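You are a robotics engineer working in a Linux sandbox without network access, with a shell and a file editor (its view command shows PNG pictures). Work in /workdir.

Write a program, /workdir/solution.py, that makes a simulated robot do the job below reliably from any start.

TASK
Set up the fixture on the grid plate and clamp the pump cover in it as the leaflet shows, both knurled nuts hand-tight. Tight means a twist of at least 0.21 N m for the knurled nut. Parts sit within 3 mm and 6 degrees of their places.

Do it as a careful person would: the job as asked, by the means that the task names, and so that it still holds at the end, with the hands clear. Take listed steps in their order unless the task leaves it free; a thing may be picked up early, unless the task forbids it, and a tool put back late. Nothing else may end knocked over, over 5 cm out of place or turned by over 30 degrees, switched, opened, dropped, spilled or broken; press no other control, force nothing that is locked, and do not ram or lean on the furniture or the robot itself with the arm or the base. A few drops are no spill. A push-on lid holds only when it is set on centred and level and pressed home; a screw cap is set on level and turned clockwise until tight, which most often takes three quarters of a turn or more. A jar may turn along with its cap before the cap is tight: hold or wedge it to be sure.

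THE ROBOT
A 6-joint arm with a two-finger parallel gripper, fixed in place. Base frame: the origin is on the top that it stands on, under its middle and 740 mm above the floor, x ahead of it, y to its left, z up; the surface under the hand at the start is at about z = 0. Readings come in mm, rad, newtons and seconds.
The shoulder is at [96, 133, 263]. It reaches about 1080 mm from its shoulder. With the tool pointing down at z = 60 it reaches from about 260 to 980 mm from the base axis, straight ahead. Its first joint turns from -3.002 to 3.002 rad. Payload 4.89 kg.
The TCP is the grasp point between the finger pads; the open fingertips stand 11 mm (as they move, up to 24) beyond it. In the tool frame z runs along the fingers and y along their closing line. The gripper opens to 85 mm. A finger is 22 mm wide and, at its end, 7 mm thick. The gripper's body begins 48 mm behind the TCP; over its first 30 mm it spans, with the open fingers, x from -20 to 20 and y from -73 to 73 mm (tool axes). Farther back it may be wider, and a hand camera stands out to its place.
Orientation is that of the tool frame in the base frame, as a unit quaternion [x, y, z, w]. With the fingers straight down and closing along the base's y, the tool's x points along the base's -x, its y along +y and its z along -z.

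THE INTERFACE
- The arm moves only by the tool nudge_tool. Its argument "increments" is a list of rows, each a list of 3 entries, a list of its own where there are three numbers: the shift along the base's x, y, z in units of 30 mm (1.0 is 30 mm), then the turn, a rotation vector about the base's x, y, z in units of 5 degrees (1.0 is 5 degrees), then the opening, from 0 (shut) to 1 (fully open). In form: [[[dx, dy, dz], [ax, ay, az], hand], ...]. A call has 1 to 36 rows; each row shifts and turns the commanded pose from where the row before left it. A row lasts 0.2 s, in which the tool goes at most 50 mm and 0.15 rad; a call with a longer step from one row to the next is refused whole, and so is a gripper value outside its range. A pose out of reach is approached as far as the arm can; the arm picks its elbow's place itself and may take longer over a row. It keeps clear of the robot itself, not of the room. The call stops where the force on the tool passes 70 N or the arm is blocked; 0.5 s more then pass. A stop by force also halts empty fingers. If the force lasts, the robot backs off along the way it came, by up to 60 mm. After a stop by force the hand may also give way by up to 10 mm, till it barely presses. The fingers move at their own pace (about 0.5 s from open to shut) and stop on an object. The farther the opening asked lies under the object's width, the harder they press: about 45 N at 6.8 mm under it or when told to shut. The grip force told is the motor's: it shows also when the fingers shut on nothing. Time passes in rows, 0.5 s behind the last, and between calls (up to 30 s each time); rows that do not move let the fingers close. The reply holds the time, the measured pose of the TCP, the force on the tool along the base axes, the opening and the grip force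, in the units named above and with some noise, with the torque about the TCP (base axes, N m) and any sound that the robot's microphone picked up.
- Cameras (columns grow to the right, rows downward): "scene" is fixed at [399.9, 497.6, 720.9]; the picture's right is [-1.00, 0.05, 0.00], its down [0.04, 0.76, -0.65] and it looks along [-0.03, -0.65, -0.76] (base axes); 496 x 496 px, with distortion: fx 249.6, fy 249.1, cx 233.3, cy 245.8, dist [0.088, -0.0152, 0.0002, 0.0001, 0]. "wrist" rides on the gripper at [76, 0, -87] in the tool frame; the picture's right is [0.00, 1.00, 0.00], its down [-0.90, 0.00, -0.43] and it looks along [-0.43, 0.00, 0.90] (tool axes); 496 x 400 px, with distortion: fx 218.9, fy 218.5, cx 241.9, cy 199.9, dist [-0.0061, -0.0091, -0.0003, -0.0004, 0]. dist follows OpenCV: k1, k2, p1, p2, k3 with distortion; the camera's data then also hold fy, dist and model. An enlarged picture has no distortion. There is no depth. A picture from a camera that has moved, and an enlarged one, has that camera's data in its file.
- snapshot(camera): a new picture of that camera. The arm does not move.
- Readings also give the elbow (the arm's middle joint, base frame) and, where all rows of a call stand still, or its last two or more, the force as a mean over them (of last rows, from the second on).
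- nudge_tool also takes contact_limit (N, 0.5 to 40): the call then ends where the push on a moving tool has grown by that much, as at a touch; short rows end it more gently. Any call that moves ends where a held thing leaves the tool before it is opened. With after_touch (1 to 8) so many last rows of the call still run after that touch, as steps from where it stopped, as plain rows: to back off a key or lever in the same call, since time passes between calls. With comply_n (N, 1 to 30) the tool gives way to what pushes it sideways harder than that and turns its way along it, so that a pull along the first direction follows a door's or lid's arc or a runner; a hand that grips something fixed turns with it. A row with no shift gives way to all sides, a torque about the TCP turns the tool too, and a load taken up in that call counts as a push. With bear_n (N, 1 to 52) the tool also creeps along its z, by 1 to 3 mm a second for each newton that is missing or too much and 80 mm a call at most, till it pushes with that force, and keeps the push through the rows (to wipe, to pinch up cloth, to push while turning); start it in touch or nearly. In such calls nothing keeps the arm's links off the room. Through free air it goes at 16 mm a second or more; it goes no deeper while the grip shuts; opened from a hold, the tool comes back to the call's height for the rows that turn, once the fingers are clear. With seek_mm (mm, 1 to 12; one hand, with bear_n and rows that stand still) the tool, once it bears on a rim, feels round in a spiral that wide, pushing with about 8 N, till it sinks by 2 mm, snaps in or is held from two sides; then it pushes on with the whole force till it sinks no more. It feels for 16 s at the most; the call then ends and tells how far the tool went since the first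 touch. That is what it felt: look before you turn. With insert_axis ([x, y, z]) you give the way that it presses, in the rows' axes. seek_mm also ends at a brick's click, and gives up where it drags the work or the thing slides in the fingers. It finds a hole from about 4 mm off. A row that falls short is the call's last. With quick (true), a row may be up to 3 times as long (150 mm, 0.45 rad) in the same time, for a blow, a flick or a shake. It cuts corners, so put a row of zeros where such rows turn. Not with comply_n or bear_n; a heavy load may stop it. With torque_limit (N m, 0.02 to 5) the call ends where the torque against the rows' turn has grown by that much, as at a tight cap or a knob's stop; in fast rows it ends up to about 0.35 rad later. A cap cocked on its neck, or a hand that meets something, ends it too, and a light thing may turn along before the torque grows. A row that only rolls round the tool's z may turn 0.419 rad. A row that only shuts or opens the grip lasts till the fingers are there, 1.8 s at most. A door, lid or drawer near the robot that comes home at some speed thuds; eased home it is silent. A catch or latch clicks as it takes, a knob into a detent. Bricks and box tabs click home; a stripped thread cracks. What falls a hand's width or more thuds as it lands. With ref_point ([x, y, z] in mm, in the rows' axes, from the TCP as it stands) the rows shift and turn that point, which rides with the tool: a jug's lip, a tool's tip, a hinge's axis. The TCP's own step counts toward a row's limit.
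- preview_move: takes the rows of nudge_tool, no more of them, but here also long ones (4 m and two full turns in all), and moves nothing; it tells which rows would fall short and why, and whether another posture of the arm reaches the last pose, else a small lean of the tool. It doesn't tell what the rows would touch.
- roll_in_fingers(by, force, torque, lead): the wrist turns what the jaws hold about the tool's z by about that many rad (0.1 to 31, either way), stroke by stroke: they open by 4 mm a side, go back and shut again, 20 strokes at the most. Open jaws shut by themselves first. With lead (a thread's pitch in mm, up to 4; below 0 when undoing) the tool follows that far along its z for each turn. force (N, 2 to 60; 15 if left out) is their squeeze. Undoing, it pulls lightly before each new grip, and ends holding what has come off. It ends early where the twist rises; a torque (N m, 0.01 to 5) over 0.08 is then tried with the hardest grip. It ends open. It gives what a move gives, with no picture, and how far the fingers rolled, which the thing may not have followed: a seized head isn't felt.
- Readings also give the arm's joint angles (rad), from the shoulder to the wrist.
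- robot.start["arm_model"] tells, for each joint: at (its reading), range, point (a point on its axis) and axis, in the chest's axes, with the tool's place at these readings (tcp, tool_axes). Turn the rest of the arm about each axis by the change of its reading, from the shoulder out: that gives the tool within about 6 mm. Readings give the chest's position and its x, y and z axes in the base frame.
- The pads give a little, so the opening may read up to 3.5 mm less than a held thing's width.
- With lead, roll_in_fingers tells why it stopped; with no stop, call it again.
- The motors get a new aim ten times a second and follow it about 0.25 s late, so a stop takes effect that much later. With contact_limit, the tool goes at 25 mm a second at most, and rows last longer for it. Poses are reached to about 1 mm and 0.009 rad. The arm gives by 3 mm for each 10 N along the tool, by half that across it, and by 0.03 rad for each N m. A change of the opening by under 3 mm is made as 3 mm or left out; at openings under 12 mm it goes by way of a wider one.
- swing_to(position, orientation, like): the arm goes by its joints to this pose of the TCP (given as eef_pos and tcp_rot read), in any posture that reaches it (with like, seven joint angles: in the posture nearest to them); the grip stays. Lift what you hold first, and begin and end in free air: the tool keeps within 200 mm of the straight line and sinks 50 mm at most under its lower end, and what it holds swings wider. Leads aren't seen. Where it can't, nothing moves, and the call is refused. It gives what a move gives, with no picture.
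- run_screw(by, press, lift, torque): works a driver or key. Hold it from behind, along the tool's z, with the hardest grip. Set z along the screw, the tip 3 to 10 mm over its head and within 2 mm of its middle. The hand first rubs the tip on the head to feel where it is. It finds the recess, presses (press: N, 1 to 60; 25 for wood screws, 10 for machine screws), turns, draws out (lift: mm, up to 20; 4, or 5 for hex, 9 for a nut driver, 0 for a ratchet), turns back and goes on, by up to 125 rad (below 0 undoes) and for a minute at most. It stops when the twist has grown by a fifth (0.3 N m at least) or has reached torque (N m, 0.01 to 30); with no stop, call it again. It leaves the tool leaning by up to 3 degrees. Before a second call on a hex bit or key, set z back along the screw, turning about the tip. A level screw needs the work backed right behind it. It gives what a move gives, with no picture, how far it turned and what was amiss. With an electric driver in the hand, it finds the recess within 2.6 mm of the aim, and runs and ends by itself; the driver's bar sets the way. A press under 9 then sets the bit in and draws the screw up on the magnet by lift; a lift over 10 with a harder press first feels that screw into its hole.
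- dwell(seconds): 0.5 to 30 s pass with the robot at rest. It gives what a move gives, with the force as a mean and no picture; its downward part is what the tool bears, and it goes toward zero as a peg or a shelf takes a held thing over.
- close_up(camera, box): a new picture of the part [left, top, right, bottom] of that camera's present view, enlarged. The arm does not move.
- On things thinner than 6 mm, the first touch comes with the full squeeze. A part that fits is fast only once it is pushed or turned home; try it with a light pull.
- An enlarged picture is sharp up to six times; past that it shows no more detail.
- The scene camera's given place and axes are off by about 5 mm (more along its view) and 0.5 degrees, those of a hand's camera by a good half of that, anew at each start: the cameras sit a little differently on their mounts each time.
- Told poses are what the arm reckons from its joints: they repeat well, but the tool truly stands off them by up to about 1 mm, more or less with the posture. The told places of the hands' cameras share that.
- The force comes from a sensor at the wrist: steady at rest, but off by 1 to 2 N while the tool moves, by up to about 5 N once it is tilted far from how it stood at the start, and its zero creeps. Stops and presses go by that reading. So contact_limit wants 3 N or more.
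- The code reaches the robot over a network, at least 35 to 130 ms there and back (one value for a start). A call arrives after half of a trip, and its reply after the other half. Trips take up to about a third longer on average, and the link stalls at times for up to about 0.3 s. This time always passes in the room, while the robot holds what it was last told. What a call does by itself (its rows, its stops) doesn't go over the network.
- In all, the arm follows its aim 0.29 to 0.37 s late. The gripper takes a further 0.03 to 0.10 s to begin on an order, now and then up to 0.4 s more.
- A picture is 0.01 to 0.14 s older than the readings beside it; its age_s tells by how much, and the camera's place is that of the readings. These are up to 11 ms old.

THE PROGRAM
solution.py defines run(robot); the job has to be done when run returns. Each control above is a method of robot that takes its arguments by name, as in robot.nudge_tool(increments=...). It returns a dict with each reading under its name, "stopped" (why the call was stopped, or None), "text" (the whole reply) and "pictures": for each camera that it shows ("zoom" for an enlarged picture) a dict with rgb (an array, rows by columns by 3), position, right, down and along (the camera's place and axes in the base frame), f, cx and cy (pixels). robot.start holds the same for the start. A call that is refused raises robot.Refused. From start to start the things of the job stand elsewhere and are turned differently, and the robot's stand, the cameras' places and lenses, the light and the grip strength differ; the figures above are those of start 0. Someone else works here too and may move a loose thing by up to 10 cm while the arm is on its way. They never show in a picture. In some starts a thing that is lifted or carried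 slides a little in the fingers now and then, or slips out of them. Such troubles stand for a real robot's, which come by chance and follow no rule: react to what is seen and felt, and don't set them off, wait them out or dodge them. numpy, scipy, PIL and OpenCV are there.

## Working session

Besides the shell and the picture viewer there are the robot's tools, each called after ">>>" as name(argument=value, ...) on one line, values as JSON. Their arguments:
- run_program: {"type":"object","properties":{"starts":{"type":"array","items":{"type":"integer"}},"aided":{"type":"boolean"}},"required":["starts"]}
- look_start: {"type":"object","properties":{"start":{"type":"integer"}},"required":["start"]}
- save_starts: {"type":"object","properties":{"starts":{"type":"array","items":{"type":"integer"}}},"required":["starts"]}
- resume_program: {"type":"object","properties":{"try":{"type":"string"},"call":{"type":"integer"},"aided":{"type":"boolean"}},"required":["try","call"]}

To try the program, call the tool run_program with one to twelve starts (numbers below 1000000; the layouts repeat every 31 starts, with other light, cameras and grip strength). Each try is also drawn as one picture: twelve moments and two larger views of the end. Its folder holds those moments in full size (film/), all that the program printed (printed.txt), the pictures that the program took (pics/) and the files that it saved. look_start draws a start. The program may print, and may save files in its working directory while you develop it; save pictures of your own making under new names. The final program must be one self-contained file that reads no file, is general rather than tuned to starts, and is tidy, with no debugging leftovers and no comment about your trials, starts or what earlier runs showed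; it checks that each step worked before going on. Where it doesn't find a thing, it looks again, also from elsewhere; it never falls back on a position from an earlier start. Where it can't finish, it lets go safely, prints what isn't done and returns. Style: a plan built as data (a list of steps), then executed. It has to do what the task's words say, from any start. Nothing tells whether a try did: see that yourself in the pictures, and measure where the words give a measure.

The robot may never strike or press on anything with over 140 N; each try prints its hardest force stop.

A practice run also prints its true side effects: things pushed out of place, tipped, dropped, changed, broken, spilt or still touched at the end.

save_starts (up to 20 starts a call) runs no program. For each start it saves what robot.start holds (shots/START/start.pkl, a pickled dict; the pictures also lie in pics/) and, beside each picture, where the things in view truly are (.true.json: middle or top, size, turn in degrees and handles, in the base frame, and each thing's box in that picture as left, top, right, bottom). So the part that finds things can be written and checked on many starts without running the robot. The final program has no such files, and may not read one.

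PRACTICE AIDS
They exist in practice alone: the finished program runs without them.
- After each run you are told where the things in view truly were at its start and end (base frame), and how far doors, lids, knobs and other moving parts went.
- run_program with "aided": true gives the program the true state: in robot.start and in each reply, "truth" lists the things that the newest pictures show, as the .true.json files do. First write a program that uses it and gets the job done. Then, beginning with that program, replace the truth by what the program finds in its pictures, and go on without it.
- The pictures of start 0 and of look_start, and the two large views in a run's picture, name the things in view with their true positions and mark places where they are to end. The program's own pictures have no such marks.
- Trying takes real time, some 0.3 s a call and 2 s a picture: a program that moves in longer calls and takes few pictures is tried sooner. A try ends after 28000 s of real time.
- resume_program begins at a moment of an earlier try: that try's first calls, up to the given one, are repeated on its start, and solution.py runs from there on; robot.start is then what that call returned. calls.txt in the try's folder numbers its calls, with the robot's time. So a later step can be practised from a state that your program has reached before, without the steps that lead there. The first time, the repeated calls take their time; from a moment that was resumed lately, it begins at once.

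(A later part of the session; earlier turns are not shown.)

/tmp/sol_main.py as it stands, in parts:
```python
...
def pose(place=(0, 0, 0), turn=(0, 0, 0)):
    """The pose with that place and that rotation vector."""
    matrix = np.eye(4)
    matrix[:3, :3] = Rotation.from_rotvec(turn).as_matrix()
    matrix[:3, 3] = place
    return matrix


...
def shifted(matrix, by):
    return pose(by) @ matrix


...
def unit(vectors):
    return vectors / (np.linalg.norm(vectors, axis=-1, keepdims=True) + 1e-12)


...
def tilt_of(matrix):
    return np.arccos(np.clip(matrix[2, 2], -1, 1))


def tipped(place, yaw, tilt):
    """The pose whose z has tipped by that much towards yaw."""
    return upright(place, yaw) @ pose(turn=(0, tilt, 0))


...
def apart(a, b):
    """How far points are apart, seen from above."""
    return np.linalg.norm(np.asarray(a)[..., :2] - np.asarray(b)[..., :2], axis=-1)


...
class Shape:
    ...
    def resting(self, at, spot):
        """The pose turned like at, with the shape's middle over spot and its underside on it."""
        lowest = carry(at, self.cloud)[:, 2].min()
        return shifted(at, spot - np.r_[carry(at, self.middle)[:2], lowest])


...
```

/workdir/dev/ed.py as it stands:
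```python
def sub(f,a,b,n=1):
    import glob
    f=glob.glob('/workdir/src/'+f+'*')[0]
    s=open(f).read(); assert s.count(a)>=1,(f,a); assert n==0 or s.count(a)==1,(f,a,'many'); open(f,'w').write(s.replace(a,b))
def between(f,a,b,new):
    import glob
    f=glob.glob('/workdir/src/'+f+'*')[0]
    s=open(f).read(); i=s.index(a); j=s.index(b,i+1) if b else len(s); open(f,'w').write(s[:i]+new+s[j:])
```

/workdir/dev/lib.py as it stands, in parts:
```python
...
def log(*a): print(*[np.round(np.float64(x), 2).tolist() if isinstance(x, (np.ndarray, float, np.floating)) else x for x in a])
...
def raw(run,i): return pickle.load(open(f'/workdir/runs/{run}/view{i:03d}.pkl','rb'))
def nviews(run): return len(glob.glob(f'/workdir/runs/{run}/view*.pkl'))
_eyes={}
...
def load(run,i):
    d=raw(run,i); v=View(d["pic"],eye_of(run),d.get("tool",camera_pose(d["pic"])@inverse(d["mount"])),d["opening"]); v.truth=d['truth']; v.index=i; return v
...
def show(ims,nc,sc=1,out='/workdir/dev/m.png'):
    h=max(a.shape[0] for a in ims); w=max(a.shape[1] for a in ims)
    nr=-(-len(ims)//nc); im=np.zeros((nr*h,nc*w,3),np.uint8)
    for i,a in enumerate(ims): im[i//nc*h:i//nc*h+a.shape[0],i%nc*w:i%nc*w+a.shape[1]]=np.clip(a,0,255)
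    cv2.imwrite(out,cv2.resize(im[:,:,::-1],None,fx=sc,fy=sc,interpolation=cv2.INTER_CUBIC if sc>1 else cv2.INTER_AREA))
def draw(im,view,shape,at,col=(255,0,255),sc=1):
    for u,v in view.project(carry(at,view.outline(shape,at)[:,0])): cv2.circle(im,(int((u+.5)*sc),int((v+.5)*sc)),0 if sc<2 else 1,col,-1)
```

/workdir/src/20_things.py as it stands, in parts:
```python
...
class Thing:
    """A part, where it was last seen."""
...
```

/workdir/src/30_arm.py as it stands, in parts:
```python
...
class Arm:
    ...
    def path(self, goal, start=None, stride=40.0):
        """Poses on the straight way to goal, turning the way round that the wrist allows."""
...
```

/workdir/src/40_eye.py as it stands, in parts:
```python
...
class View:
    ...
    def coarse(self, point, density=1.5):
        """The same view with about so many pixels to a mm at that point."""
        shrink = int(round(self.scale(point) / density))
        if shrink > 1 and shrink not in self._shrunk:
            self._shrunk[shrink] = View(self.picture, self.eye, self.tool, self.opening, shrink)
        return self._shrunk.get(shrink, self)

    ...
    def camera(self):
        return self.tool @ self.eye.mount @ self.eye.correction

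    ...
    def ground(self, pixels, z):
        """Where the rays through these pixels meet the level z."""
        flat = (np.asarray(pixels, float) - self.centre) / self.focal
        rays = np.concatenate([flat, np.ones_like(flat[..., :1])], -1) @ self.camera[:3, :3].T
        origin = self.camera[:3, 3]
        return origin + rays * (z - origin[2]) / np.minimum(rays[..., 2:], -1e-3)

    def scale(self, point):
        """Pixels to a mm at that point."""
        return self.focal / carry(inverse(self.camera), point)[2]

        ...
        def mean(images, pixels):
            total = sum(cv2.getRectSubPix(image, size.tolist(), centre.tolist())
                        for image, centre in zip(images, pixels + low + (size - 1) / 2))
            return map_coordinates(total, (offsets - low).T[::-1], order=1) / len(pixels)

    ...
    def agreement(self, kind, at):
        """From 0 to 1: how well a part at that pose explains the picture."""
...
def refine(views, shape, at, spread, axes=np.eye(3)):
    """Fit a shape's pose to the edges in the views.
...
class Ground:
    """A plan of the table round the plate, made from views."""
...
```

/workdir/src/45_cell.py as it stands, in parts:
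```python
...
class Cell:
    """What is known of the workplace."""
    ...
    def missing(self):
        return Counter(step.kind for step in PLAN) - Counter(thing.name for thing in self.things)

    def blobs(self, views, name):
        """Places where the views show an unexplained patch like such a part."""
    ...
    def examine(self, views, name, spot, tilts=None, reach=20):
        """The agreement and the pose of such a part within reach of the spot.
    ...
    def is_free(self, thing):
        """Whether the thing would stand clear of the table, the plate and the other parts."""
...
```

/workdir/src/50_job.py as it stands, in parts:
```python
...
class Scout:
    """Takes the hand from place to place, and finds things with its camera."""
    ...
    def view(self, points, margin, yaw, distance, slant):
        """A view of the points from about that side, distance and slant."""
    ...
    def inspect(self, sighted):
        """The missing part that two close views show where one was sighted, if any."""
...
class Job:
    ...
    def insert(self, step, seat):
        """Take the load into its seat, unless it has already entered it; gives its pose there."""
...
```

```bash
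cd /workdir && ls -l --time-style=full-iso runs/029_start1[024]/log.txt | cut -c35-; for r in runs/01[0-9]_* runs/02[039]_*; do f=$r/log.txt; [ -f $f ] || f=$r/printed.txt; n=$(grep -c "^=====" $f); m=$(grep -c "TROUBLE.*held thing left" $f); k=$(grep -c "TROUBLE.*slid\|TROUBLE.*slipped" $f); [ $n -gt 0 ] && echo -n "${r#runs/}:$n/$m/$k "; done; echo; for f in runs/02[39]_*/log.txt; do grep -B3 "TROUBLE.*held thing left" $f | grep '^      ' | sed -e 's/stopped in row \([0-9]*\).*/row \1/' -e 's/\[[^]]*\] \([0-9.]*\)  *\(row\|$\)/\1 \2/' | cut -c1-90 | tr -s ' ' | tr '\n' ';' ; grep -q "TROUBLE.*held thing left" $f && echo " <- $f"; done
```

```text
6-12-31 16:53:21.196920837 +0000 runs/029_start10/log.txt
6-12-31 16:57:38.880464212 +0000 runs/029_start12/log.txt
6-12-31 17:00:10.035941998 +0000 runs/029_start14/log.txt
010_start1:14/0/0 010_start2:112/0/0 010_start3:14/0/0 010_start4:608/0/0 010_start5:14/0/0 010_start6:14/0/0 010_start7:1980/0/0 013_start1:45/4/0 014_start0:21/1/1 014_start1:45/0/0 015_start2:19/1/1 015_start3:45/0/0 015_start4:16/0/1 015_start5:19/0/0 015_start6:45/11/0 015_start7:18/0/0 023_start3:14/0/0 023_start5:18/1/0 023_start6:16/1/1 023_start7:21/2/0 023_start8:15/0/0 023_start9:15/0/0 029_start10:20/0/0 029_start11:28/1/0 029_start12:25/2/0 029_start13:15/1/0 029_start14:25/0/0 029_start15:14/0/0 
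 > 211.4 [656.6, -298.0, 52.7] 19.6 ; > 212.8 [620.7, -235.1, 79.0] 0.0 row 5; <- runs/023_start5/log.txt
 > 372.8 [591.2, 141.5, 39.6] 23.9 ; > 374.2 [573.0, 73.7, 62.8] 0.0 row 5; <- runs/023_start6/log.txt
 > 380.7 [788.5, -109.1, 62.0] 14.0 ; > 381.3 [788.2, -109.7, 63.4] 0.0 row 1; > 458.9 [847.4, -181.8, 45.2] 30.4 ; > 460.7 [755.8, -190.2, 92.8] 0.0 row 7; <- runs/023_start7/log.txt
 > 1346.8 [580.9, -19.2, 130.5] 39.9 ; > 1350.3 [615.8, 258.7, 46.0] 39.1 ; > {'contact_limit': 5} 1350.8 [616.3, 258.7, 45.5] 0.0 row 1; <- runs/029_start11/log.txt
 > 314.5 [614.5, -153.8, 57.8] 0.0 row 2; > 750.6 [440.3, -439.5, 40.4] 32.0 ; > 752.5 [504.8, -392.0, 86.7] 0.0 row 5; <- runs/029_start12/log.txt
 > 795.9 [807.9, -534.5, 45.2] 0.0 row 2; <- runs/029_start13/log.txt
```

```bash
cd /workdir && grep -v '^      ' runs/029_start13/log.txt | sed -n '4,200p' | grep -v "truth\|^locate\|^in hand\|^depth" | sed -n '20,110p' | cut -c1-170
```

```text
===== rest pad (-40, 40, -14) 96.0
grasp rest pad 38.65 lean 0.0 tip [-0.0, -0.0, 16.9] open 34.0 [564.51, -268.43, 7.26] 0.0
TROUBLE dropped on purpose 0/18
sighting rest pad 0.67 [818.33, -449.96, 15.14] 9.74 True
  inspect 31 [('pad', 0.4, 139), ('pad', 0.43, 90), ('pad', 0.43, 90), ('pad', 0.44, 72)]
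sighting rest pad 0.65 [741.27, -374.0, 8.77] 72.0 True
  inspect 33 [('pad', 0.41, 166), ('pad', 0.43, 72), ('pad', 0.44, 72), ('pad', 0.48, 40)]
sighting rest pad 0.74 [422.17, -105.3, 27.26] 180.0 True
  inspect 37 [('pad', 0.43, 143)]
sighting rest pad 0.57 [430.2, -97.11, 30.77] 72.0 True
  inspect 39 [('pad', 0.37, 5), ('pad', 0.38, 12), ('pad', 0.42, 61), ('pad', 0.43, 72)]
sighting rest pad 0.51 [585.44, -303.65, 22.77] 72.0 True
  inspect 41 [('pad', 0.33, 72), ('pad', 0.38, 72)]
sighting rest pad 0.5 [669.39, -314.21, 8.18] 64.3 True
  inspect 43 [('pad', 0.45, 15), ('pad', 0.47, 43), ('pad', 0.48, 96), ('pad', 0.48, 96)]
sighting rest pad 0.67 [285.46, -168.62, 57.99] 72.24 True
  inspect 56 [('pad', 0.43, 41), ('pad', 0.44, 77), ('pad', 0.49, 96), ('pad', 0.49, 96)]
sighting rest pad 0.52 [808.87, -448.07, 11.82] 72.69 True
  inspect 58 [('pad', 0.37, 167), ('pad', 0.42, 84), ('pad', 0.42, 84), ('pad', 0.46, 75)]
sighting rest pad 0.5 [736.85, -367.33, 16.32] 174.31 True
  inspect 60 [('pad', 0.41, 16), ('pad', 0.45, 36), ('pad', 0.46, 72), ('pad', 0.47, 162)]
sighting rest pad 0.67 [285.46, -168.62, 57.99] 72.24 True
  inspect 70 [('pad', 0.41, 42), ('pad', 0.46, 75), ('pad', 0.51, 95), ('pad', 0.51, 95)]
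===== rest pad (-40, 40, -14) 324.1
grasp rest pad 38.65 lean 0.0 tip [0.0, 0.0, 16.9] open 34.0 [564.51, -268.43, 7.26] 0.0
===== rest pad (40, -40, -14) 349.8
TROUBLE there is no way to take hold of it
sighting rest pad 0.54 [734.37, -368.07, 11.35] 97.35 True
  inspect 78 [('pad', 0.41, 16), ('pad', 0.43, 166), ('pad', 0.45, 72), ('pad', 0.45, 37)]
sighting rest pad 0.74 [418.65, -104.55, 24.7] 171.8 True
  inspect 82 [('pad', 0.42, 142)]
sighting rest pad 0.59 [430.03, -97.03, 30.77] 72.0 True
  inspect 84 [('pad', 0.37, 141), ('pad', 0.37, 14), ('pad', 0.41, 61), ('pad', 0.43, 70)]
sighting rest pad 0.54 [654.05, -298.19, 29.34] 59.27 True
  inspect 86 [('pad', 0.33, 91), ('pad', 0.33, 91), ('pad', 0.45, 72), ('pad', 0.46, 72)]
sighting rest pad 0.53 [627.89, -205.41, 22.77] 72.0 True
  inspect 88 [('pad', 0.21, 5), ('pad', 0.28, 50), ('pad', 0.32, 72), ('pad', 0.33, 72)]
sighting rest pad 0.52 [585.37, -303.21, 22.77] 72.0 True
  inspect 90 [('pad', 0.21, 6), ('pad', 0.31, 139), ('pad', 0.38, 72), ('pad', 0.39, 72)]
sighting rest pad 0.51 [669.17, -314.31, 8.57] 64.66 True
  inspect 92 [('pad', 0.44, 142), ('pad', 0.45, 84), ('pad', 0.45, 84), ('pad', 0.46, 43)]
sighting rest pad 0.64 [308.69, -175.45, 17.61] 69.0 True
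  inspect 105 [('pad', 0.37, 38), ('pad', 0.37, 17), ('pad', 0.38, 72), ('pad', 0.39, 167)]
sighting rest pad 0.56 [736.92, -367.36, 13.26] 180.0 True
  inspect 107 [('pad', 0.4, 72), ('pad', 0.41, 17), ('pad', 0.43, 37), ('pad', 0.47, 72)]
sighting rest pad 0.52 [809.43, -448.36, 8.77] 72.0 True
  inspect 109 [('pad', 0.39, 90), ('pad', 0.39, 90), ('pad', 0.44, 72), ('pad', 0.45, 72)]
sighting rest pad 0.66 [-78.2, -180.33, 8.77] 72.0 True
===== rest pad (40, -40, -14) 560.6
TROUBLE it was not found
sighting rest pad 0.74 [421.77, -105.41, 29.81] 173.2 True
  inspect 123 [('pad', 0.42, 143)]
sighting rest pad 0.52 [585.42, -303.57, 22.77] 72.0 True
  inspect 125 [('pad', 0.34, 72), ('pad', 0.38, 72)]
sighting rest pad 0.52 [437.2, -95.45, 30.77] 72.0 True
  inspect 127 [('pad', 0.46, 71), ('pad', 0.49, 64), ('pad', 0.5, 90), ('pad', 0.5, 90)]
===== rest pad (40, -40, -14) 645.6
TROUBLE there is no way to take hold of it
sighting rest pad 0.58 [734.84, -368.84, 9.26] 90.0 True
  inspect 132 [('pad', 0.41, 16), ('pad', 0.43, 139), ('pad', 0.43, 36), ('pad', 0.45, 72)]
sighting rest pad 0.74 [422.09, -105.37, 27.26] 180.0 True
  inspect 136 []
sighting rest pad 0.63 [501.95, -92.72, 22.77] 72.0 True
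  inspect 138 [('pad', 0.31, 72), ('pad', 0.34, 62), ('pad', 0.38, 90), ('pad', 0.38, 90)]
sighting rest pad 0.59 [429.99, -96.76, 30.77] 72.0 True
  inspect 140 [('pad', 0.36, 140), ('pad', 0.38, 15), ('pad', 0.41, 61), ('pad', 0.42, 72)]
sighting rest pad 0.52 [585.39, -303.61, 22.77] 72.0 True
  inspect 142 [('pad', 0.35, 72), ('pad', 0.38, 72)]
sighting rest pad 0.5 [668.32, -313.77, 10.04] 64.59 True
  inspect 144 [('pad', 0.46, 96), ('pad', 0.46, 64), ('pad', 0.46, 14), ('pad', 0.49, 43)]
sighting rest pad 0.71 [812.29, -534.37, 8.77] 72.0 True
  inspect 157 [('pad', 0.38, 0), ('pad', 0.4, 180), ('pad', 0.61, 72), ('pad', 0.84, 90)]
===== rest pad (40, -40, -14) 786.5
grasp rest pad 36.65 lean 5.0 tip [6.77, 0.0, 21.09] open 34.0 [708.68, 28.14, -0.74] 90.0
TROUBLE stopped in row 2: the held thing left the tool; the commanded pose is now the measured one
sighting rest pad 0.77 [810.82, -533.08, 9.26] 90.0 True
  inspect 164 [('pad', 0.39, 0), ('pad', 0.39, 180), ('pad', 0.59, 80), ('pad', 0.83, 90)]
===== rest pad (40, -40, -14) 816.8
grasp rest pad 36.65 lean 5.0 tip [6.77, 0.0, 21.09] open 34.0 [708.68, 28.14, -0.74] 90.0
sighting rest pad 0.73 [418.6, -104.48, 24.51] 172.14 True
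  inspect 173 []
sighting rest pad 0.64 [501.98, -92.85, 22.77] 72.0 True
  inspect 175 [('pad', 0.32, 90), ('pad', 0.32, 90), ('pad', 0.33, 72), ('pad', 0.38, 62)]
sighting rest pad 0.58 [430.16, -96.97, 30.77] 72.0 True
  inspect 177 [('pad', 0.38, 5), ('pad', 0.38, 14), ('pad', 0.41, 61), ('pad', 0.43, 70)]
sighting rest pad 0.53 [585.4, -303.59, 22.77] 72.0 True
  inspect 179 [('pad', 0.21, 4), ('pad', 0.36, 72), ('pad', 0.39, 72)]
sighting rest pad 0.52 [627.41, -204.78, 22.77] 72.0 True
  inspect 181 [('pad', 0.3, 50), ('pad', 0.32, 72), ('pad', 0.33, 66)]
sighting rest pad 0.51 [668.14, -313.93, 10.53] 63.43 True
  inspect 183 [('pad', 0.46, 42), ('pad', 0.47, 15), ('pad', 0.47, 96), ('pad', 0.47, 96)]
```

```bash
cd /workdir && cat dev/trk.py | head -20; python3 dev/trk.py 029_start13 "rest pad" | cut -c1-150 | head -24; python3 dev/trk.py 029_start13 "pump cover" | cut -c1-150 | tail -4;  python3 dev/trk.py 029_start15 "clamp strap" | cut -c1-150 | tail -5; grep -v '^      ' runs/029_start13/log.txt | tail -32 | grep -v "truth" | cut -c1-150 | tail -14
```

```text
import sys,pickle,glob,numpy as np
run,name=sys.argv[1],sys.argv[2]; seen=[]
for f in sorted(glob.glob(f'/workdir/runs/{run}/view*.pkl')):
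    d=pickle.load(open(f,'rb'))
    for t in d['truth'] or []:
        if name in t['name'] and not any(np.linalg.norm(np.subtract(t['centre'],s))<1.5 for s in seen):
            seen.append(t['centre']); print(f[-7:-4],round(d['time']),t['name'],t['centre'],t['yaw'],t['tilt'])
000 4 rest pad [891.0, -175.0, 14.0] -125.0 0
000 4 rest pad [810.0, -501.0, 14.0] 143.0 0
029 114 rest pad [809.0, -529.0, 10.0] 179.0 90
074 343 rest pad [564.0, -268.0, 58.0] -142.0 0
075 350 rest pad [565.0, -269.0, 22.0] -142.0 0
162 802 rest pad [812.0, -534.0, 10.0] 179.0 90
169 841 rest pad [716.0, 32.0, 10.0] -159.0 90
200 984 rest pad [566.0, -154.0, 57.0] 91.0 0
201 991 rest pad [566.0, -156.0, 22.0] 92.0 0
000 4 pump cover [366.0, -63.0, 17.0] 95.0 0
257 1299 pump cover [476.0, -243.0, 35.0] 103.0 15
000 4 clamp strap [465.0, 24.0, 6.0] -134.0 0
000 4 clamp strap [869.0, 5.0, 6.0] 110.0 0
080 406 clamp strap [755.0, -149.0, 29.0] 9.0 76
111 606 clamp strap [697.0, -203.0, 105.0] -45.0 0
112 616 clamp strap [697.0, -203.0, 56.0] -45.0 0
sighting locating pin 0.64 [711.09, 26.95, 18.72] 12.18 True
  inspect 249 [('pin', 0.51, 40), ('pin', 0.53, 71), ('pin', 0.78, 90), ('pin', 0.78, 90)]
===== locating pin (-40, -40, -14) 1256.3
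grasp locating pin 4.81 lean 45.0 tip [0.71, 0.0, 18.88] open 34.0 [621.24, -212.02, 7.26] 0.0
locate locating pin 251 0.81 [0.08, 0.29, -0.02]
locate locating pin 252 0.77 [-0.39, -0.1, -0.03]
in hand 253 0.77 was 0.77 [-0.5, 0.01, 0.77] [-1.08, -0.96, 1.07]
depth [0.05, -0.57, 3.01] end 5.69
locate locating pin 254 0.7 [-0.19, -1.77, 0.24]
===== pump cover (0, 0, 14) 1277.3
grasp pump cover 38.66 lean 0.0 tip [-0.0, 0.0, 16.7] open 56.0 [564.68, -211.86, 35.26] 0.0
locate pump cover 255 0.96 [0.29, -0.74, -0.11]
locate pump cover 256 0.92 [-0.7, 0.35, 0.08]
TROUBLE dropped on purpose 10/13
```

```bash
cd /workdir && cat dev/views.py dev/lib.py | cut -c1-200; python3 dev/views.py runs/029_start13 3 1 29 30 157
```

```text
import sys,pickle,cv2,numpy as np
d=sys.argv[1]; nc=int(sys.argv[2]); sc=float(sys.argv[3]); ims=[]
for i in sys.argv[4:]:
    a=pickle.load(open(f'{d}/view{int(i):03d}.pkl','rb'))['pic']['rgb'][:,:,::-1].copy(); cv2.putText(a,i,(5,22),0,.8,(0,255,255),2); ims.append(a)
h=max(a.shape[0] for a in ims); w=max(a.shape[1] for a in ims)
nr=-(-len(ims)//nc); im=np.zeros((nr*h,nc*w,3),np.uint8)
for i,a in enumerate(ims): im[i//nc*h:i//nc*h+a.shape[0],i%nc*w:i%nc*w+a.shape[1]]=a
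cv2.imwrite('/workdir/dev/m.png',cv2.resize(im,None,fx=sc,fy=sc,interpolation=cv2.INTER_CUBIC if sc>1 else cv2.INTER_AREA))
import glob,pickle,os,sys,types
import numpy as np
np.set_printoptions(suppress=True,precision=2,linewidth=170)
exec(''.join(open(f).read() for f in sorted(glob.glob('/workdir/src/[0-9]*.py'))))
def log(*a): print(*[np.round(np.float64(x), 2).tolist() if isinstance(x, (np.ndarray, float, np.floating)) else x for x in a])
say=log
RUNS=['009_start0']+[f'010_start{k}' for k in range(1,8)]
def raw(run,i): return pickle.load(open(f'/workdir/runs/{run}/view{i:03d}.pkl','rb'))
def nviews(run): return len(glob.glob(f'/workdir/runs/{run}/view*.pkl'))
_eyes={}
def eye_of(run):
    if run not in _eyes:
        d=raw(run,nviews(run)-1); e=Eye.__new__(Eye); e.mount,e.correction=d['mount'],d['corr']; _eyes[run]=e; e.take_table_colour(load(run,1),plate_of(run))
    return _eyes[run]
def load(run,i):
    d=raw(run,i); v=View(d["pic"],eye_of(run),d.get("tool",camera_pose(d["pic"])@inverse(d["mount"])),d["opening"]); v.truth=d['truth']; v.index=i; return v
def plate_of(run):
    L=open(f'/workdir/runs/{run}/log.txt').read().split('\n')
    p=eval([l for l in L if l.startswith('calibrated')][0].split('calibrated ')[1].split(']')[0]+']')
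    T=upright(p[:3],np.radians(p[5]))
    m=[l for l in L if l.startswith('label')]
    if m:
        m=eval(m[0][6:])
        if m[0]>m[1]: T=T@upright((0,0,0),np.pi)
    return T
def survey(run): return [v for v in (load(run,i) for i in range(8,14)) if v.camera[2,3]>400]
def show(ims,nc,sc=1,out='/workdir/dev/m.png'):
    h=max(a.shape[0] for a in ims); w=max(a.shape[1] for a in ims)
    nr=-(-len(ims)//nc); im=np.zeros((nr*h,nc*w,3),np.uint8)
    for i,a in enumerate(ims): im[i//nc*h:i//nc*h+a.shape[0],i%nc*w:i%nc*w+a.shape[1]]=np.clip(a,0,255)
    cv2.imwrite(out,cv2.resize(im[:,:,::-1],None,fx=sc,fy=sc,interpolation=cv2.INTER_CUBIC if sc>1 else cv2.INTER_AREA))
def draw(im,view,shape,at,col=(255,0,255),sc=1):
    for u,v in view.project(carry(at,view.outline(shape,at)[:,0])): cv2.circle(im,(int((u+.5)*sc),int((v+.5)*sc)),0 if sc<2 else 1,col,-1)
```

View /workdir/dev/m.png

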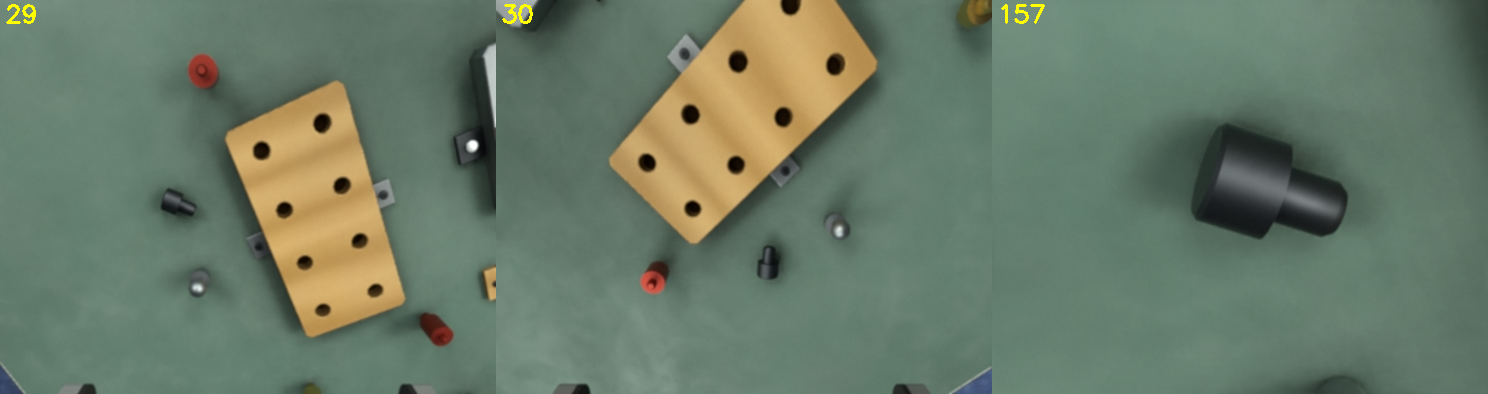

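```bash
cd /workdir && cat >> dev/lib.py <<'E'
def cell_of(run,t):
    f=min(glob.glob(f'/workdir/runs/{run}/state*.pkl'),key=lambda f:abs(float(f[-11:-4])-t))
    S=pickle.load(open(f,'rb')); c=Cell.__new__(Cell); vars(c).update(S['cell']); c.things=[Thing(*x) for x in S['things']]
    g=Ground.__new__(Ground); vars(g).update(pickle.load(open(f'/workdir/runs/{run}/ground.pkl','rb'))); c.ground=g
    e=Eye.__new__(Eye); vars(e).update(S['eye']); _eyes[run]=e
    return c
E
cat > dev/t.py <<'E'
from lib import *
run='029_start13'; c=cell_of(run,110); print(c.missing())
V=[load(run,i) for i in (29,30)]
for v in V: print([ (t['centre'],t['yaw'],t['tilt']) for t in v.truth if t['name']=='rest pad'])
sp=c.blobs(V,'rest pad'); print(np.array(sp))
for s in sp:
    if apart(s,(809,-529))<30:
        for vs in (V,V[:1],V[1:]):
            sc,at=c.examine(vs,'rest pad',s,KINDS['rest pad'].rests); print(sc,Thing('rest pad',at).middle,tilt_of(at)/DEG,c.is_free(Thing('rest pad',at)))
E
cd dev && python3 t.py
```

```text
Counter({'rest pad': 1})
[([891.0, -175.0, 14.0], -125.0, 0), ([809.0, -529.0, 10.0], 179.0, 90)]
[([891.0, -175.0, 14.0], -125.0, 0), ([809.0, -529.0, 10.0], 179.0, 90)]
[[ 733.38 -371.83   13.26]
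 [ 806.66 -531.     13.26]
 [ 814.33 -453.52   13.26]]
0.7818228767767176 [ 807.16 -532.41    6.84] 11.2426389034721 False
0.7874812940562597 [ 804.82 -535.51   14.13] 10.60859174028731 True
0.8463114989582493 [ 811.13 -518.51   13.49] 8.512877000768272 True
```

```bash
cd /workdir && python3 dev/views.py runs/029_start14 3 0.8 97 99 100 138 139 140
```

```text
(no output)
```

View /workdir/dev/m.png

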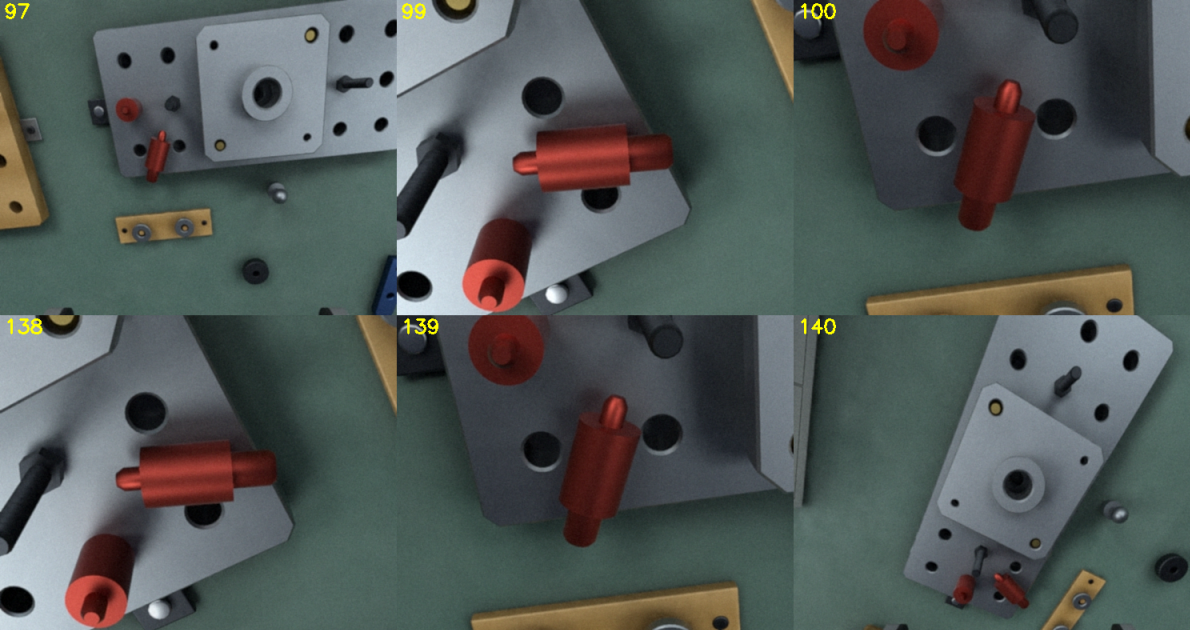

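```bash
cd /workdir/dev && cat > t.py <<'E'
from lib import *
run='029_start14'; c=cell_of(run,400); 
c.things=[t for t in c.things if not (t.name=='heel post' and tilt_of(t.at)>1)]
V=[load(run,i) for i in (99,100)]
print([ (t['centre'],t['yaw'],t['tilt']) for t in V[0].truth if t['name']=='heel post'], [v.scale((706,-217,32)) for v in V])
k=KINDS['heel post']
for yaw in np.arange(0,360,5):
    at=k.shape.resting(tipped((0,0,0),yaw*DEG,90*DEG),np.array([706.3,-217,c.plate[2,3]]))
    a0=np.mean([v.agreement(k,at) for v in V])
    if a0>0.3:
        r=refine(V,k.shape,at,(2,2,2,.2,.2,.1)); print(yaw,round(a0,2),[round(v.agreement(k,r),2) for v in V],Thing('heel post',r).middle,round(tilt_of(r)/DEG,1),round(np.degrees(np.arctan2(r[1,2],r[0,2])),1))
sc,at=c.examine(V,'heel post',np.array([706.7,-216.7,31.7]),[90],reach=14); print(sc,Thing('heel post',at).middle,tilt_of(at)/DEG,np.degrees(np.arctan2(at[1,2],at[0,2])))
ims=[]
for v in V:
    im=v.rgb.copy(); draw(im,v,k.shape,at,(0,255,0)); ims.append(im)
show(ims,2,1.2)
E
python3 t.py
```

```text
[([706.0, -217.0, 32.0], -68.0, 90), ([686.0, -261.0, 34.0], 143.0, 0)] [np.float64(3.879259490065258), np.float64(3.8854369401013478)]
20 0.31 [np.float64(0.33), np.float64(0.3)] [ 706.62 -216.7    31.73] 83.9 20.3
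25 0.32 [np.float64(0.32), np.float64(0.3)] [ 706.63 -216.72   32.06] 86.7 26.2
195 0.38 [np.float64(0.74), np.float64(0.77)] [ 706.28 -216.67   31.91] 90.7 -158.6
200 0.66 [np.float64(0.75), np.float64(0.78)] [ 706.26 -216.66   31.94] 90.4 -157.9
205 0.58 [np.float64(0.75), np.float64(0.78)] [ 706.27 -216.66   31.93] 90.4 -157.9
210 0.33 [np.float64(0.71), np.float64(0.7)] [ 706.35 -216.84   31.94] 90.2 -156.8
0.4113151018522927 [ 707.28 -215.5    28.89] 94.90995361550499 -162.57830159082806
```

View /workdir/dev/m.png

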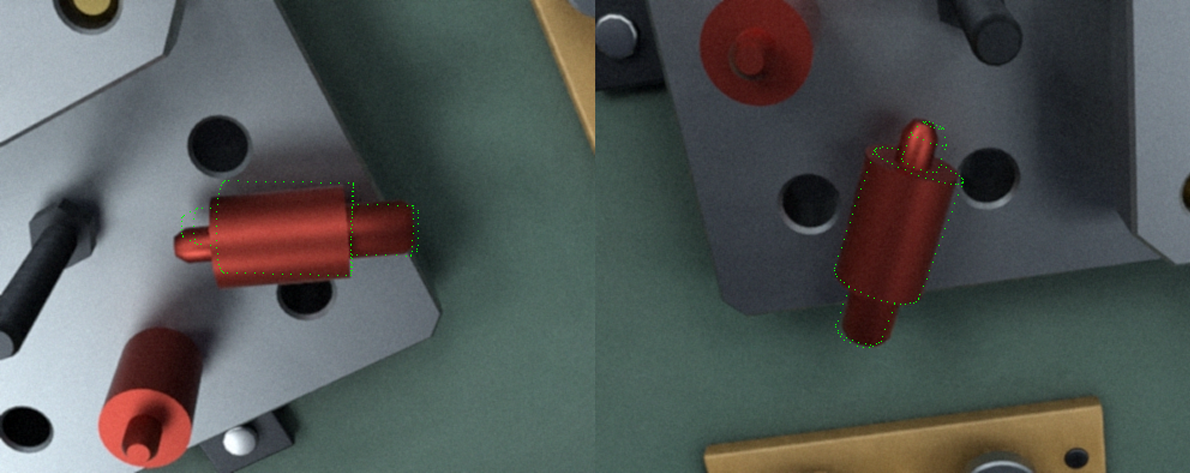

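```bash
cd /workdir/dev && cat > mkbench.py <<'E'
from lib import *
import re
B=[]
for d in sorted(glob.glob('/workdir/runs/029_*')+glob.glob('/workdir/runs/0[3-9][0-9]_*')):
    run=os.path.basename(d)
    if not glob.glob(d+'/state*.pkl'): continue
    meta=[]
    for i in range(nviews(run)):
        r=raw(run,i); meta.append((r['time'],r['truth'] or [],r['tool']))
    ins=[int(m) for m in re.findall(r'inspect (\d+)',open(d+'/log.txt').read())]
    states=sorted((float(f[-11:-4]),f[-13]) for f in glob.glob(d+'/state*.pkl'))
    for k,(t,tag) in enumerate(states):
        if tag!='R': continue
        c=cell_of(run,t); miss=c.missing()
        if sum(miss.values())!=1: continue
        name=list(miss)[0]; t1=states[k+1][0] if k+1<len(states) else 1e9
        idx=[i for i,m in enumerate(meta) if t<m[0]<=t1]
        if len(idx)<2: continue
        lost=[q for i in idx for q in meta[i][1] if q['name']==name and all(np.linalg.norm(th.middle-q['centre'])>6 for th in c.things if th.name==name)]
        if not lost: print('no truth',run,t,name); continue
        at=lambda i:next((q for q in meta[i][1] if q in lost),None)
        B.append(dict(run=run,t=t,name=name,wide=idx[:2],truth=at(idx[0]) or at(idx[1]) or lost[0],ins=[(i,at(i)) for i in ins if i in idx and i+1 in idx]))
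pickle.dump(B,open('bench.pkl','wb'))
print(len(B),sum(len(b['ins']) for b in B))
E
python3 mkbench.py
cat > benchB.py <<'E'
from lib import *
import time
say=lambda *a:None
B=pickle.load(open('bench.pkl','rb')); neg=[]; t0=time.time()
for b in B[int(sys.argv[1])::2]:
    c=cell_of(b['run'],b['t']); seen=[]
    for i,q in b['ins']:
        V=[load(b['run'],j) for j in (i,i+1)]
        rays=[(v.camera[:3,3],unit(v.ground(v.size/2,0)-v.camera[:3,3])) for v in V]
        A=sum(np.eye(3)-np.outer(d,d) for o,d in rays); spot=np.linalg.solve(A,sum((np.eye(3)-np.outer(d,d))@o for o,d in rays))
        if any(np.linalg.norm(spot-s)<6 for s in seen): continue
        seen.append(spot)
        s=Scout.__new__(Scout); s.cell=c; s.pair=lambda *a:V
        th=Thing(b['name'],pose(spot-KINDS[b['name']].shape.middle))
        r=s.inspect(th); sc=np.mean([v.agreement(r.kind,r.at) for v in V]) if r else 0
        if q and apart(spot,q['centre'])<16:
            err=np.linalg.norm(r.middle-q['centre']) if r else -1
            print(b['run'][-2:],i,b['name'][-4:],'z%d t%d'%(q['centre'][2],q['tilt']),'-> %.2f e%.1f t%d'%(sc,err,tilt_of(r.at)/DEG if r else -1),'' if 0<=err<2 else 'BAD',end=' | ')
        else: neg.append(round(float(sc),2))
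print('\nneg',neg,round(time.time()-t0))
E
(python3 benchB.py 0 > b0.txt & python3 benchB.py 1 > b1.txt; wait); cat b0.txt b1.txt
```

```text
no truth 029_start11 228.2 rest pad
49 94
  inspect 49 [('ver', 0.94, 0)]
10 49 over z17 t0 -> 0.94 e1.0 t0  |   inspect 81 [('rap', 0.93, 0)]
10 81 trap z6 t180 -> 0.91 e0.9 t0  |   inspect 115 [('all', 0.34, 113), ('all', 0.39, 65), ('all', 0.52, 93), ('all', 0.53, 93)]
10 115 ball z9 t93 -> 0.51 e2.3 t92 BAD |   inspect 82 [('pin', 0.39, 143), ('pin', 0.39, 38), ('pin', 0.72, 90), ('pin', 0.72, 90)]
11 82  pin z10 t90 -> 0.69 e0.7 t89  |   inspect 110 [('ost', 0.2, 90), ('ost', 0.89, 0)]
11 110 post z26 t0 -> 0.87 e1.2 t0  |   inspect 140 [('her', 0.31, 91), ('her', 0.83, 0)]
11 140 sher z3 t0 -> 0.80 e0.5 t0  |   inspect 163 [('nut', 0.13, 90), ('nut', 0.13, 90), ('nut', 0.15, 42), ('nut', 0.16, 42)]
  inspect 165 [('nut', 0.49, 39), ('nut', 0.5, 40), ('nut', 0.8, 0), ('nut', 0.8, 1)]
11 165  nut z80 t0 -> 0.80 e0.9 t1  |   inspect 227 [('pad', 0.37, 2), ('pad', 0.39, 72), ('pad', 0.45, 90), ('pad', 0.45, 90)]
  inspect 229 [('pad', 0.34, 90), ('pad', 0.36, 14), ('pad', 0.36, 40), ('pad', 0.38, 164)]
  inspect 55 [('pin', 0.42, 3), ('pin', 0.83, 90)]
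12 55  pin z32 t90 -> 0.82 e0.6 t89  |   inspect 74 [('pin', 0.42, 166), ('pin', 0.46, 16), ('pin', 0.8, 90), ('pin', 0.8, 90)]
12 74  pin z10 t87 -> 0.73 e0.9 t89  |   inspect 104 [('ost', 0.36, 0), ('ost', 0.86, 90)]
12 104 post z10 t90 -> 0.85 e0.8 t89  |   inspect 150 [('nut', 0.33, 90), ('nut', 0.35, 180), ('nut', 0.56, 42), ('nut', 0.92, 0)]
12 150  nut z9 t0 -> 0.90 e0.5 t0  |   inspect 31 [('pad', 0.44, 109), ('pad', 0.44, 72), ('pad', 0.46, 90), ('pad', 0.46, 90)]
  inspect 33 [('pad', 0.4, 72), ('pad', 0.41, 14), ('pad', 0.41, 166), ('pad', 0.46, 40)]
  inspect 37 []
  inspect 39 [('pad', 0.37, 13), ('pad', 0.38, 110), ('pad', 0.39, 72), ('pad', 0.43, 72)]
  inspect 41 [('pad', 0.36, 72), ('pad', 0.38, 72)]
  inspect 43 [('pad', 0.44, 15), ('pad', 0.44, 96), ('pad', 0.44, 96), ('pad', 0.47, 43)]
  inspect 56 [('pad', 0.43, 42), ('pad', 0.47, 90), ('pad', 0.47, 90), ('pad', 0.48, 77)]
  inspect 58 [('pad', 0.42, 84), ('pad', 0.42, 84), ('pad', 0.43, 74), ('pad', 0.43, 74)]
  inspect 60 [('pad', 0.41, 16), ('pad', 0.44, 39), ('pad', 0.46, 72), ('pad', 0.47, 162)]
  inspect 123 [('pad', 0.42, 142)]
  inspect 125 [('pad', 0.25, 19), ('pad', 0.38, 72), ('pad', 0.38, 72)]
  inspect 127 [('pad', 0.44, 90), ('pad', 0.44, 90), ('pad', 0.48, 72), ('pad', 0.5, 64)]
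  inspect 164 [('pad', 0.38, 0), ('pad', 0.4, 180), ('pad', 0.59, 80), ('pad', 0.83, 90)]
13 164  pad z10 t90 -> 0.79 e1.3 t89  |   inspect 213 [('pin', 0.32, 96), ('pin', 0.34, 142), ('pin', 0.34, 111), ('pin', 0.35, 67)]
  inspect 228 []
  inspect 230 [('pin', 0.5, 139), ('pin', 0.51, 37), ('pin', 0.58, 90), ('pin', 0.58, 90)]
13 230  pin z10 t90 -> 0.59 e1.3 t89  |   inspect 73 [('pin', 0.32, 67), ('pin', 0.32, 42), ('pin', 0.66, 90), ('pin', 0.66, 90)]
14 73  pin z10 t90 -> 0.66 e1.0 t89  |   inspect 99 [('ost', 0.35, 115), ('ost', 0.36, 61), ('ost', 0.49, 90), ('ost', 0.49, 90)]
14 99 post z32 t90 -> 0.00 e-1.0 t-1 BAD |   inspect 120 [('ost', 0.34, 61), ('ost', 0.36, 120), ('ost', 0.41, 90), ('ost', 0.41, 90)]
14 120 post z32 t90 -> 0.00 e-1.0 t-1 BAD |   inspect 155 [('rap', 0.92, 0)]
14 155 trap z6 t0 -> 0.91 e0.5 t0  |   inspect 180 [('her', 0.69, 12), ('her', 0.7, 5), ('her', 0.71, 148), ('her', 0.75, 165)]
  inspect 206 [('nut', 0.29, 90), ('nut', 0.33, 180), ('nut', 0.5, 42), ('nut', 0.85, 0)]
14 206  nut z9 t0 -> 0.83 e0.7 t0  |   inspect 60 [('ost', 0.3, 0), ('ost', 0.81, 90)]
15 60 post z10 t90 -> 0.80 e0.8 t89  |   inspect 82 [('rap', 0.36, 0), ('rap', 0.38, 11), ('rap', 0.39, 22)]
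15 82 trap z29 t76 -> 0.00 e-1.0 t-1 BAD |   inspect 99 [('rap', 0.39, 10), ('rap', 0.39, 14), ('rap', 0.4, 29)]
15 99 trap z29 t76 -> 0.00 e-1.0 t-1 BAD |   inspect 144 [('rap', 0.36, 0), ('rap', 0.36, 12), ('rap', 0.4, 22)]
15 144 trap z29 t76 -> 0.00 e-1.0 t-1 BAD |   inspect 163 [('rap', 0.35, 21), ('rap', 0.36, 5), ('rap', 0.36, 13)]
15 163 trap z29 t76 -> 0.00 e-1.0 t-1 BAD | 
neg [0.0, 0.0, 0.0, 0.0, 0.0, 0.0, 0.0, 0.0, 0.0, 0.0, 0.0, 0.0, 0.0, 0.0, 0.0, 0.0, 0.0, 0.75] 134
  inspect 64 [('ost', 0.35, 89), ('ost', 0.87, 0)]
10 64 post z48 t0 -> 0.84 e1.3 t0  |   inspect 104 [('nut', 0.36, 180), ('nut', 0.37, 90), ('nut', 0.6, 42), ('nut', 0.93, 0)]
10 104  nut z9 t0 -> 0.83 e0.9 t0  |   inspect 71 [('pin', 0.33, 139), ('pin', 0.35, 72), ('pin', 0.71, 90), ('pin', 0.71, 90)]
11 71  pin z10 t90 -> 0.59 e0.7 t89  |   inspect 99 [('ver', 0.5, 4), ('ver', 0.92, 17), ('ver', 0.96, 17)]
11 99 over z32 t17 -> 0.96 e0.7 t16  |   inspect 125 [('rap', 0.94, 0)]
11 125 trap z6 t0 -> 0.92 e0.8 t0  |   inspect 155 [('nut', 0.32, 90), ('nut', 0.51, 42), ('nut', 0.54, 179), ('nut', 0.88, 0)]
11 155  nut z9 t0 -> 0.79 e0.9 t0  |   inspect 218 [('pad', 0.34, 15), ('pad', 0.34, 162), ('pad', 0.35, 143), ('pad', 0.36, 42)]
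  inspect 220 [('pad', 0.35, 14), ('pad', 0.37, 163), ('pad', 0.38, 90), ('pad', 0.38, 90)]
  inspect 222 [('pad', 0.58, 72), ('pad', 0.69, 90), ('pad', 0.69, 90), ('pad', 0.74, 72)]
  inspect 41 [('pin', 0.37, 164)]
  inspect 43 [('pin', 0.46, 140), ('pin', 0.49, 72), ('pin', 0.62, 90), ('pin', 0.62, 90)]
12 43  pin z10 t90 -> 0.62 e1.5 t89  |   inspect 66 [('pin', 0.46, 140), ('pin', 0.47, 115), ('pin', 0.79, 90), ('pin', 0.79, 90)]
12 66  pin z10 t87 -> 0.72 e0.8 t89  |   inspect 93 [('ver', 0.96, 0)]
12 93 over z17 t0 -> 0.96 e0.3 t0  |   inspect 143 [('nut', 0.46, 91), ('nut', 0.56, 42), ('nut', 0.83, 2), ('nut', 0.88, 180)]
12 143  nut z31 t180 -> 0.82 e0.8 t180  |   inspect 161 [('nut', 0.32, 90), ('nut', 0.37, 180), ('nut', 0.59, 42), ('nut', 0.93, 0)]
12 161  nut z9 t0 -> 0.90 e0.8 t0  |   inspect 78 [('pad', 0.41, 72), ('pad', 0.42, 166), ('pad', 0.43, 40), ('pad', 0.46, 72)]
  inspect 82 [('pad', 0.35, 0), ('pad', 0.42, 142)]
  inspect 84 [('pad', 0.38, 14), ('pad', 0.38, 7), ('pad', 0.4, 72), ('pad', 0.42, 72)]
  inspect 86 [('pad', 0.34, 90), ('pad', 0.34, 90), ('pad', 0.46, 72), ('pad', 0.46, 72)]
  inspect 88 [('pad', 0.21, 5), ('pad', 0.28, 50), ('pad', 0.33, 72), ('pad', 0.33, 65)]
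  inspect 90 [('pad', 0.21, 5), ('pad', 0.34, 72), ('pad', 0.38, 72)]
  inspect 92 [('pad', 0.44, 62), ('pad', 0.45, 84), ('pad', 0.45, 84), ('pad', 0.46, 43)]
  inspect 105 [('pad', 0.37, 38), ('pad', 0.37, 16), ('pad', 0.38, 72), ('pad', 0.39, 166)]
  inspect 109 [('pad', 0.37, 83), ('pad', 0.38, 139), ('pad', 0.41, 72), ('pad', 0.45, 72)]
  inspect 132 [('pad', 0.4, 15), ('pad', 0.42, 41), ('pad', 0.43, 139), ('pad', 0.46, 72)]
  inspect 136 [('pad', 0.43, 143)]
  inspect 138 [('pad', 0.33, 72), ('pad', 0.34, 64)]
  inspect 140 [('pad', 0.35, 140), ('pad', 0.36, 5), ('pad', 0.39, 72), ('pad', 0.42, 61)]
  inspect 142 [('pad', 0.31, 139), ('pad', 0.34, 72), ('pad', 0.38, 72)]
  inspect 144 [('pad', 0.45, 84), ('pad', 0.45, 84), ('pad', 0.47, 14), ('pad', 0.47, 43)]
  inspect 157 [('pad', 0.38, 0), ('pad', 0.4, 180), ('pad', 0.61, 72), ('pad', 0.84, 90)]
13 157  pad z10 t90 -> 0.79 e1.3 t89  |   inspect 206 [('pad', 0.34, 92), ('pad', 0.38, 69), ('pad', 0.51, 180), ('pad', 0.89, 1)]
13 206  pad z22 t0 -> 0.89 e1.6 t1  |   inspect 242 [('pin', 0.45, 115), ('pin', 0.5, 70), ('pin', 0.53, 90), ('pin', 0.53, 90)]
13 242  pin z10 t90 -> 0.52 e1.5 t89  |   inspect 58 []
  inspect 60 [('pin', 0.34, 140), ('pin', 0.36, 64), ('pin', 0.48, 90), ('pin', 0.48, 90)]
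14 60  pin z10 t90 -> 0.00 e-1.0 t-1 BAD |   inspect 88 [('ost', 0.37, 141), ('ost', 0.41, 114), ('ost', 0.79, 90), ('ost', 0.79, 90)]
14 88 post z32 t90 -> 0.76 e0.4 t89  |   inspect 132 [('ost', 0.38, 120), ('ost', 0.42, 74), ('ost', 0.64, 90), ('ost', 0.64, 90)]
14 132 post z32 t90 -> 0.64 e1.0 t89  |   inspect 166 [('rap', 0.83, 14)]
14 166 trap z9 t166 -> 0.83 e1.2 t13  |   inspect 191 [('her', 0.5, 143), ('her', 0.62, 165), ('her', 0.78, 0), ('her', 0.8, 0)]
14 191 sher z3 t0 -> 0.79 e0.5 t0  |   inspect 49 [('ver', 0.95, 0)]
15 49 over z17 t0 -> 0.95 e0.8 t0  |   inspect 71 [('ost', 0.21, 0), ('ost', 0.83, 90)]
15 71 post z10 t90 -> 0.83 e0.8 t89  |   inspect 115 [('rap', 0.37, 5), ('rap', 0.39, 14), ('rap', 0.4, 28)]
15 115 trap z29 t76 -> 0.00 e-1.0 t-1 BAD |   inspect 132 [('rap', 0.36, 5), ('rap', 0.36, 9), ('rap', 0.44, 25)]
15 132 trap z29 t76 -> 0.00 e-1.0 t-1 BAD | 
neg [0.0, 0.0, 0.55, 0.0, 0.0, 0.0, 0.0, 0.0, 0.0, 0.0, 0.0, 0.0, 0.0, 0.0, 0.0, 0.0, 0.0, 0.0, 0.0, 0.0] 113
```

```bash
cd /workdir/dev && sed -i 's/^say=lambda \*a:None/import lib; lib.say=lambda *a:None/' benchB.py && python3 - <<'E'
import re
s=open('benchB.py').read()
s=s.replace("print(b['run'][-2:],i,b['name'][-4:],'z%d t%d'%(q['centre'][2],q['tilt']),'-> %.2f e%.1f t%d'%(sc,err,tilt_of(r.at)/DEG if r else -1),'' if 0<=err<2 else 'BAD',end=' | ')",
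"pos.append(round(float(lib.last),2))\n            if not 0<=err<2 or lib.last<0.68: print(b['run'][-2:],i,b['name'][-4:],'z%d t%d'%(q['centre'][2],q['tilt']),'-> %.2f e%.1f t%d'%(lib.last,err,tilt_of(r.at)/DEG if r else -1),end=' | ')")
s=s.replace("neg=[];","neg=[]; pos=[];").replace("else: neg.append(round(float(sc),2))","else: neg.append(round(float(lib.last),2))")
s=s.replace("print('\\nneg',neg,","print('\\npos',len(pos),round(np.mean(pos),3),'neg',sorted(neg)[-6:],")
s=s.replace("import lib; lib.say=lambda *a:None","import lib\ndef _say(*a):\n    if a[0].startswith('  inspect'): lib.last=a[2][-1][1] if a[2] else 0\nlib.say=_say")
open('benchB.py','w').write(s)
E
cat > bb.sh <<'E'
cd /workdir/dev; (python3 ${1:-benchB}.py 0 > b0.txt 2>&1 & python3 ${1:-benchB}.py 1 > b1.txt 2>&1; wait); cat b0.txt b1.txt | cut -c1-1500
E
cd /workdir && python3 - <<'E'
import sys; sys.path.insert(0,'dev')
from ed import *
between('40','    rough, fitted = [], []\n','class Eye:','''    coarse, rough, fitted = [view.coarse(guesses[0][:3, 3], density) for view in views], [], []
    for at in guesses:
        scores, weights = zip(*(view.scores(kind, at, shifts) for view in coarse))
        total = np.average(scores, 0, weights) - 0.0005 * np.linalg.norm(shifts, axis=1)
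        for _ in range(1 + (len(guesses) < 4)):
            rough.append((total.max(), shifted(at, shifts[total.argmax()])))
            total[np.linalg.norm(shifts - shifts[total.argmax()], axis=1) < 2] = 0
    rough.sort(key=first, reverse=True)
    for score, at in rough[:3]:
        if score > max(0.15, 0.8 * rough[0][0]):
            for stage in (coarse, views) if density < 2 else (views,):
                at = refine(stage, kind.shape, at, spread, axes)
            fitted.append((np.mean([view.agreement(kind, at) for view in views]), at))
    return max(fitted, key=first, default=(0.0, guesses[0]))


''')
E
sh dev/bb.sh
```

```text
10 115 ball z9 t93 -> 0.55 e1.9 t92 | 14 73  pin z10 t90 -> 0.66 e1.0 t89 | 15 82 trap z29 t76 -> 0.40 e-1.0 t-1 | 15 99 trap z29 t76 -> 0.41 e-1.0 t-1 | 15 144 trap z29 t76 -> 0.39 e-1.0 t-1 | 15 163 trap z29 t76 -> 0.43 e-1.0 t-1 | 
pos 23 0.741 neg [0.48, 0.49, 0.5, 0.53, 0.55, 0.75] 139
14 60  pin z10 t90 -> 0.47 e-1.0 t-1 | 15 115 trap z29 t76 -> 0.40 e-1.0 t-1 | 15 132 trap z29 t76 -> 0.45 e-1.0 t-1 | 
pos 23 0.8 neg [0.46, 0.47, 0.48, 0.49, 0.52, 0.84] 122
```

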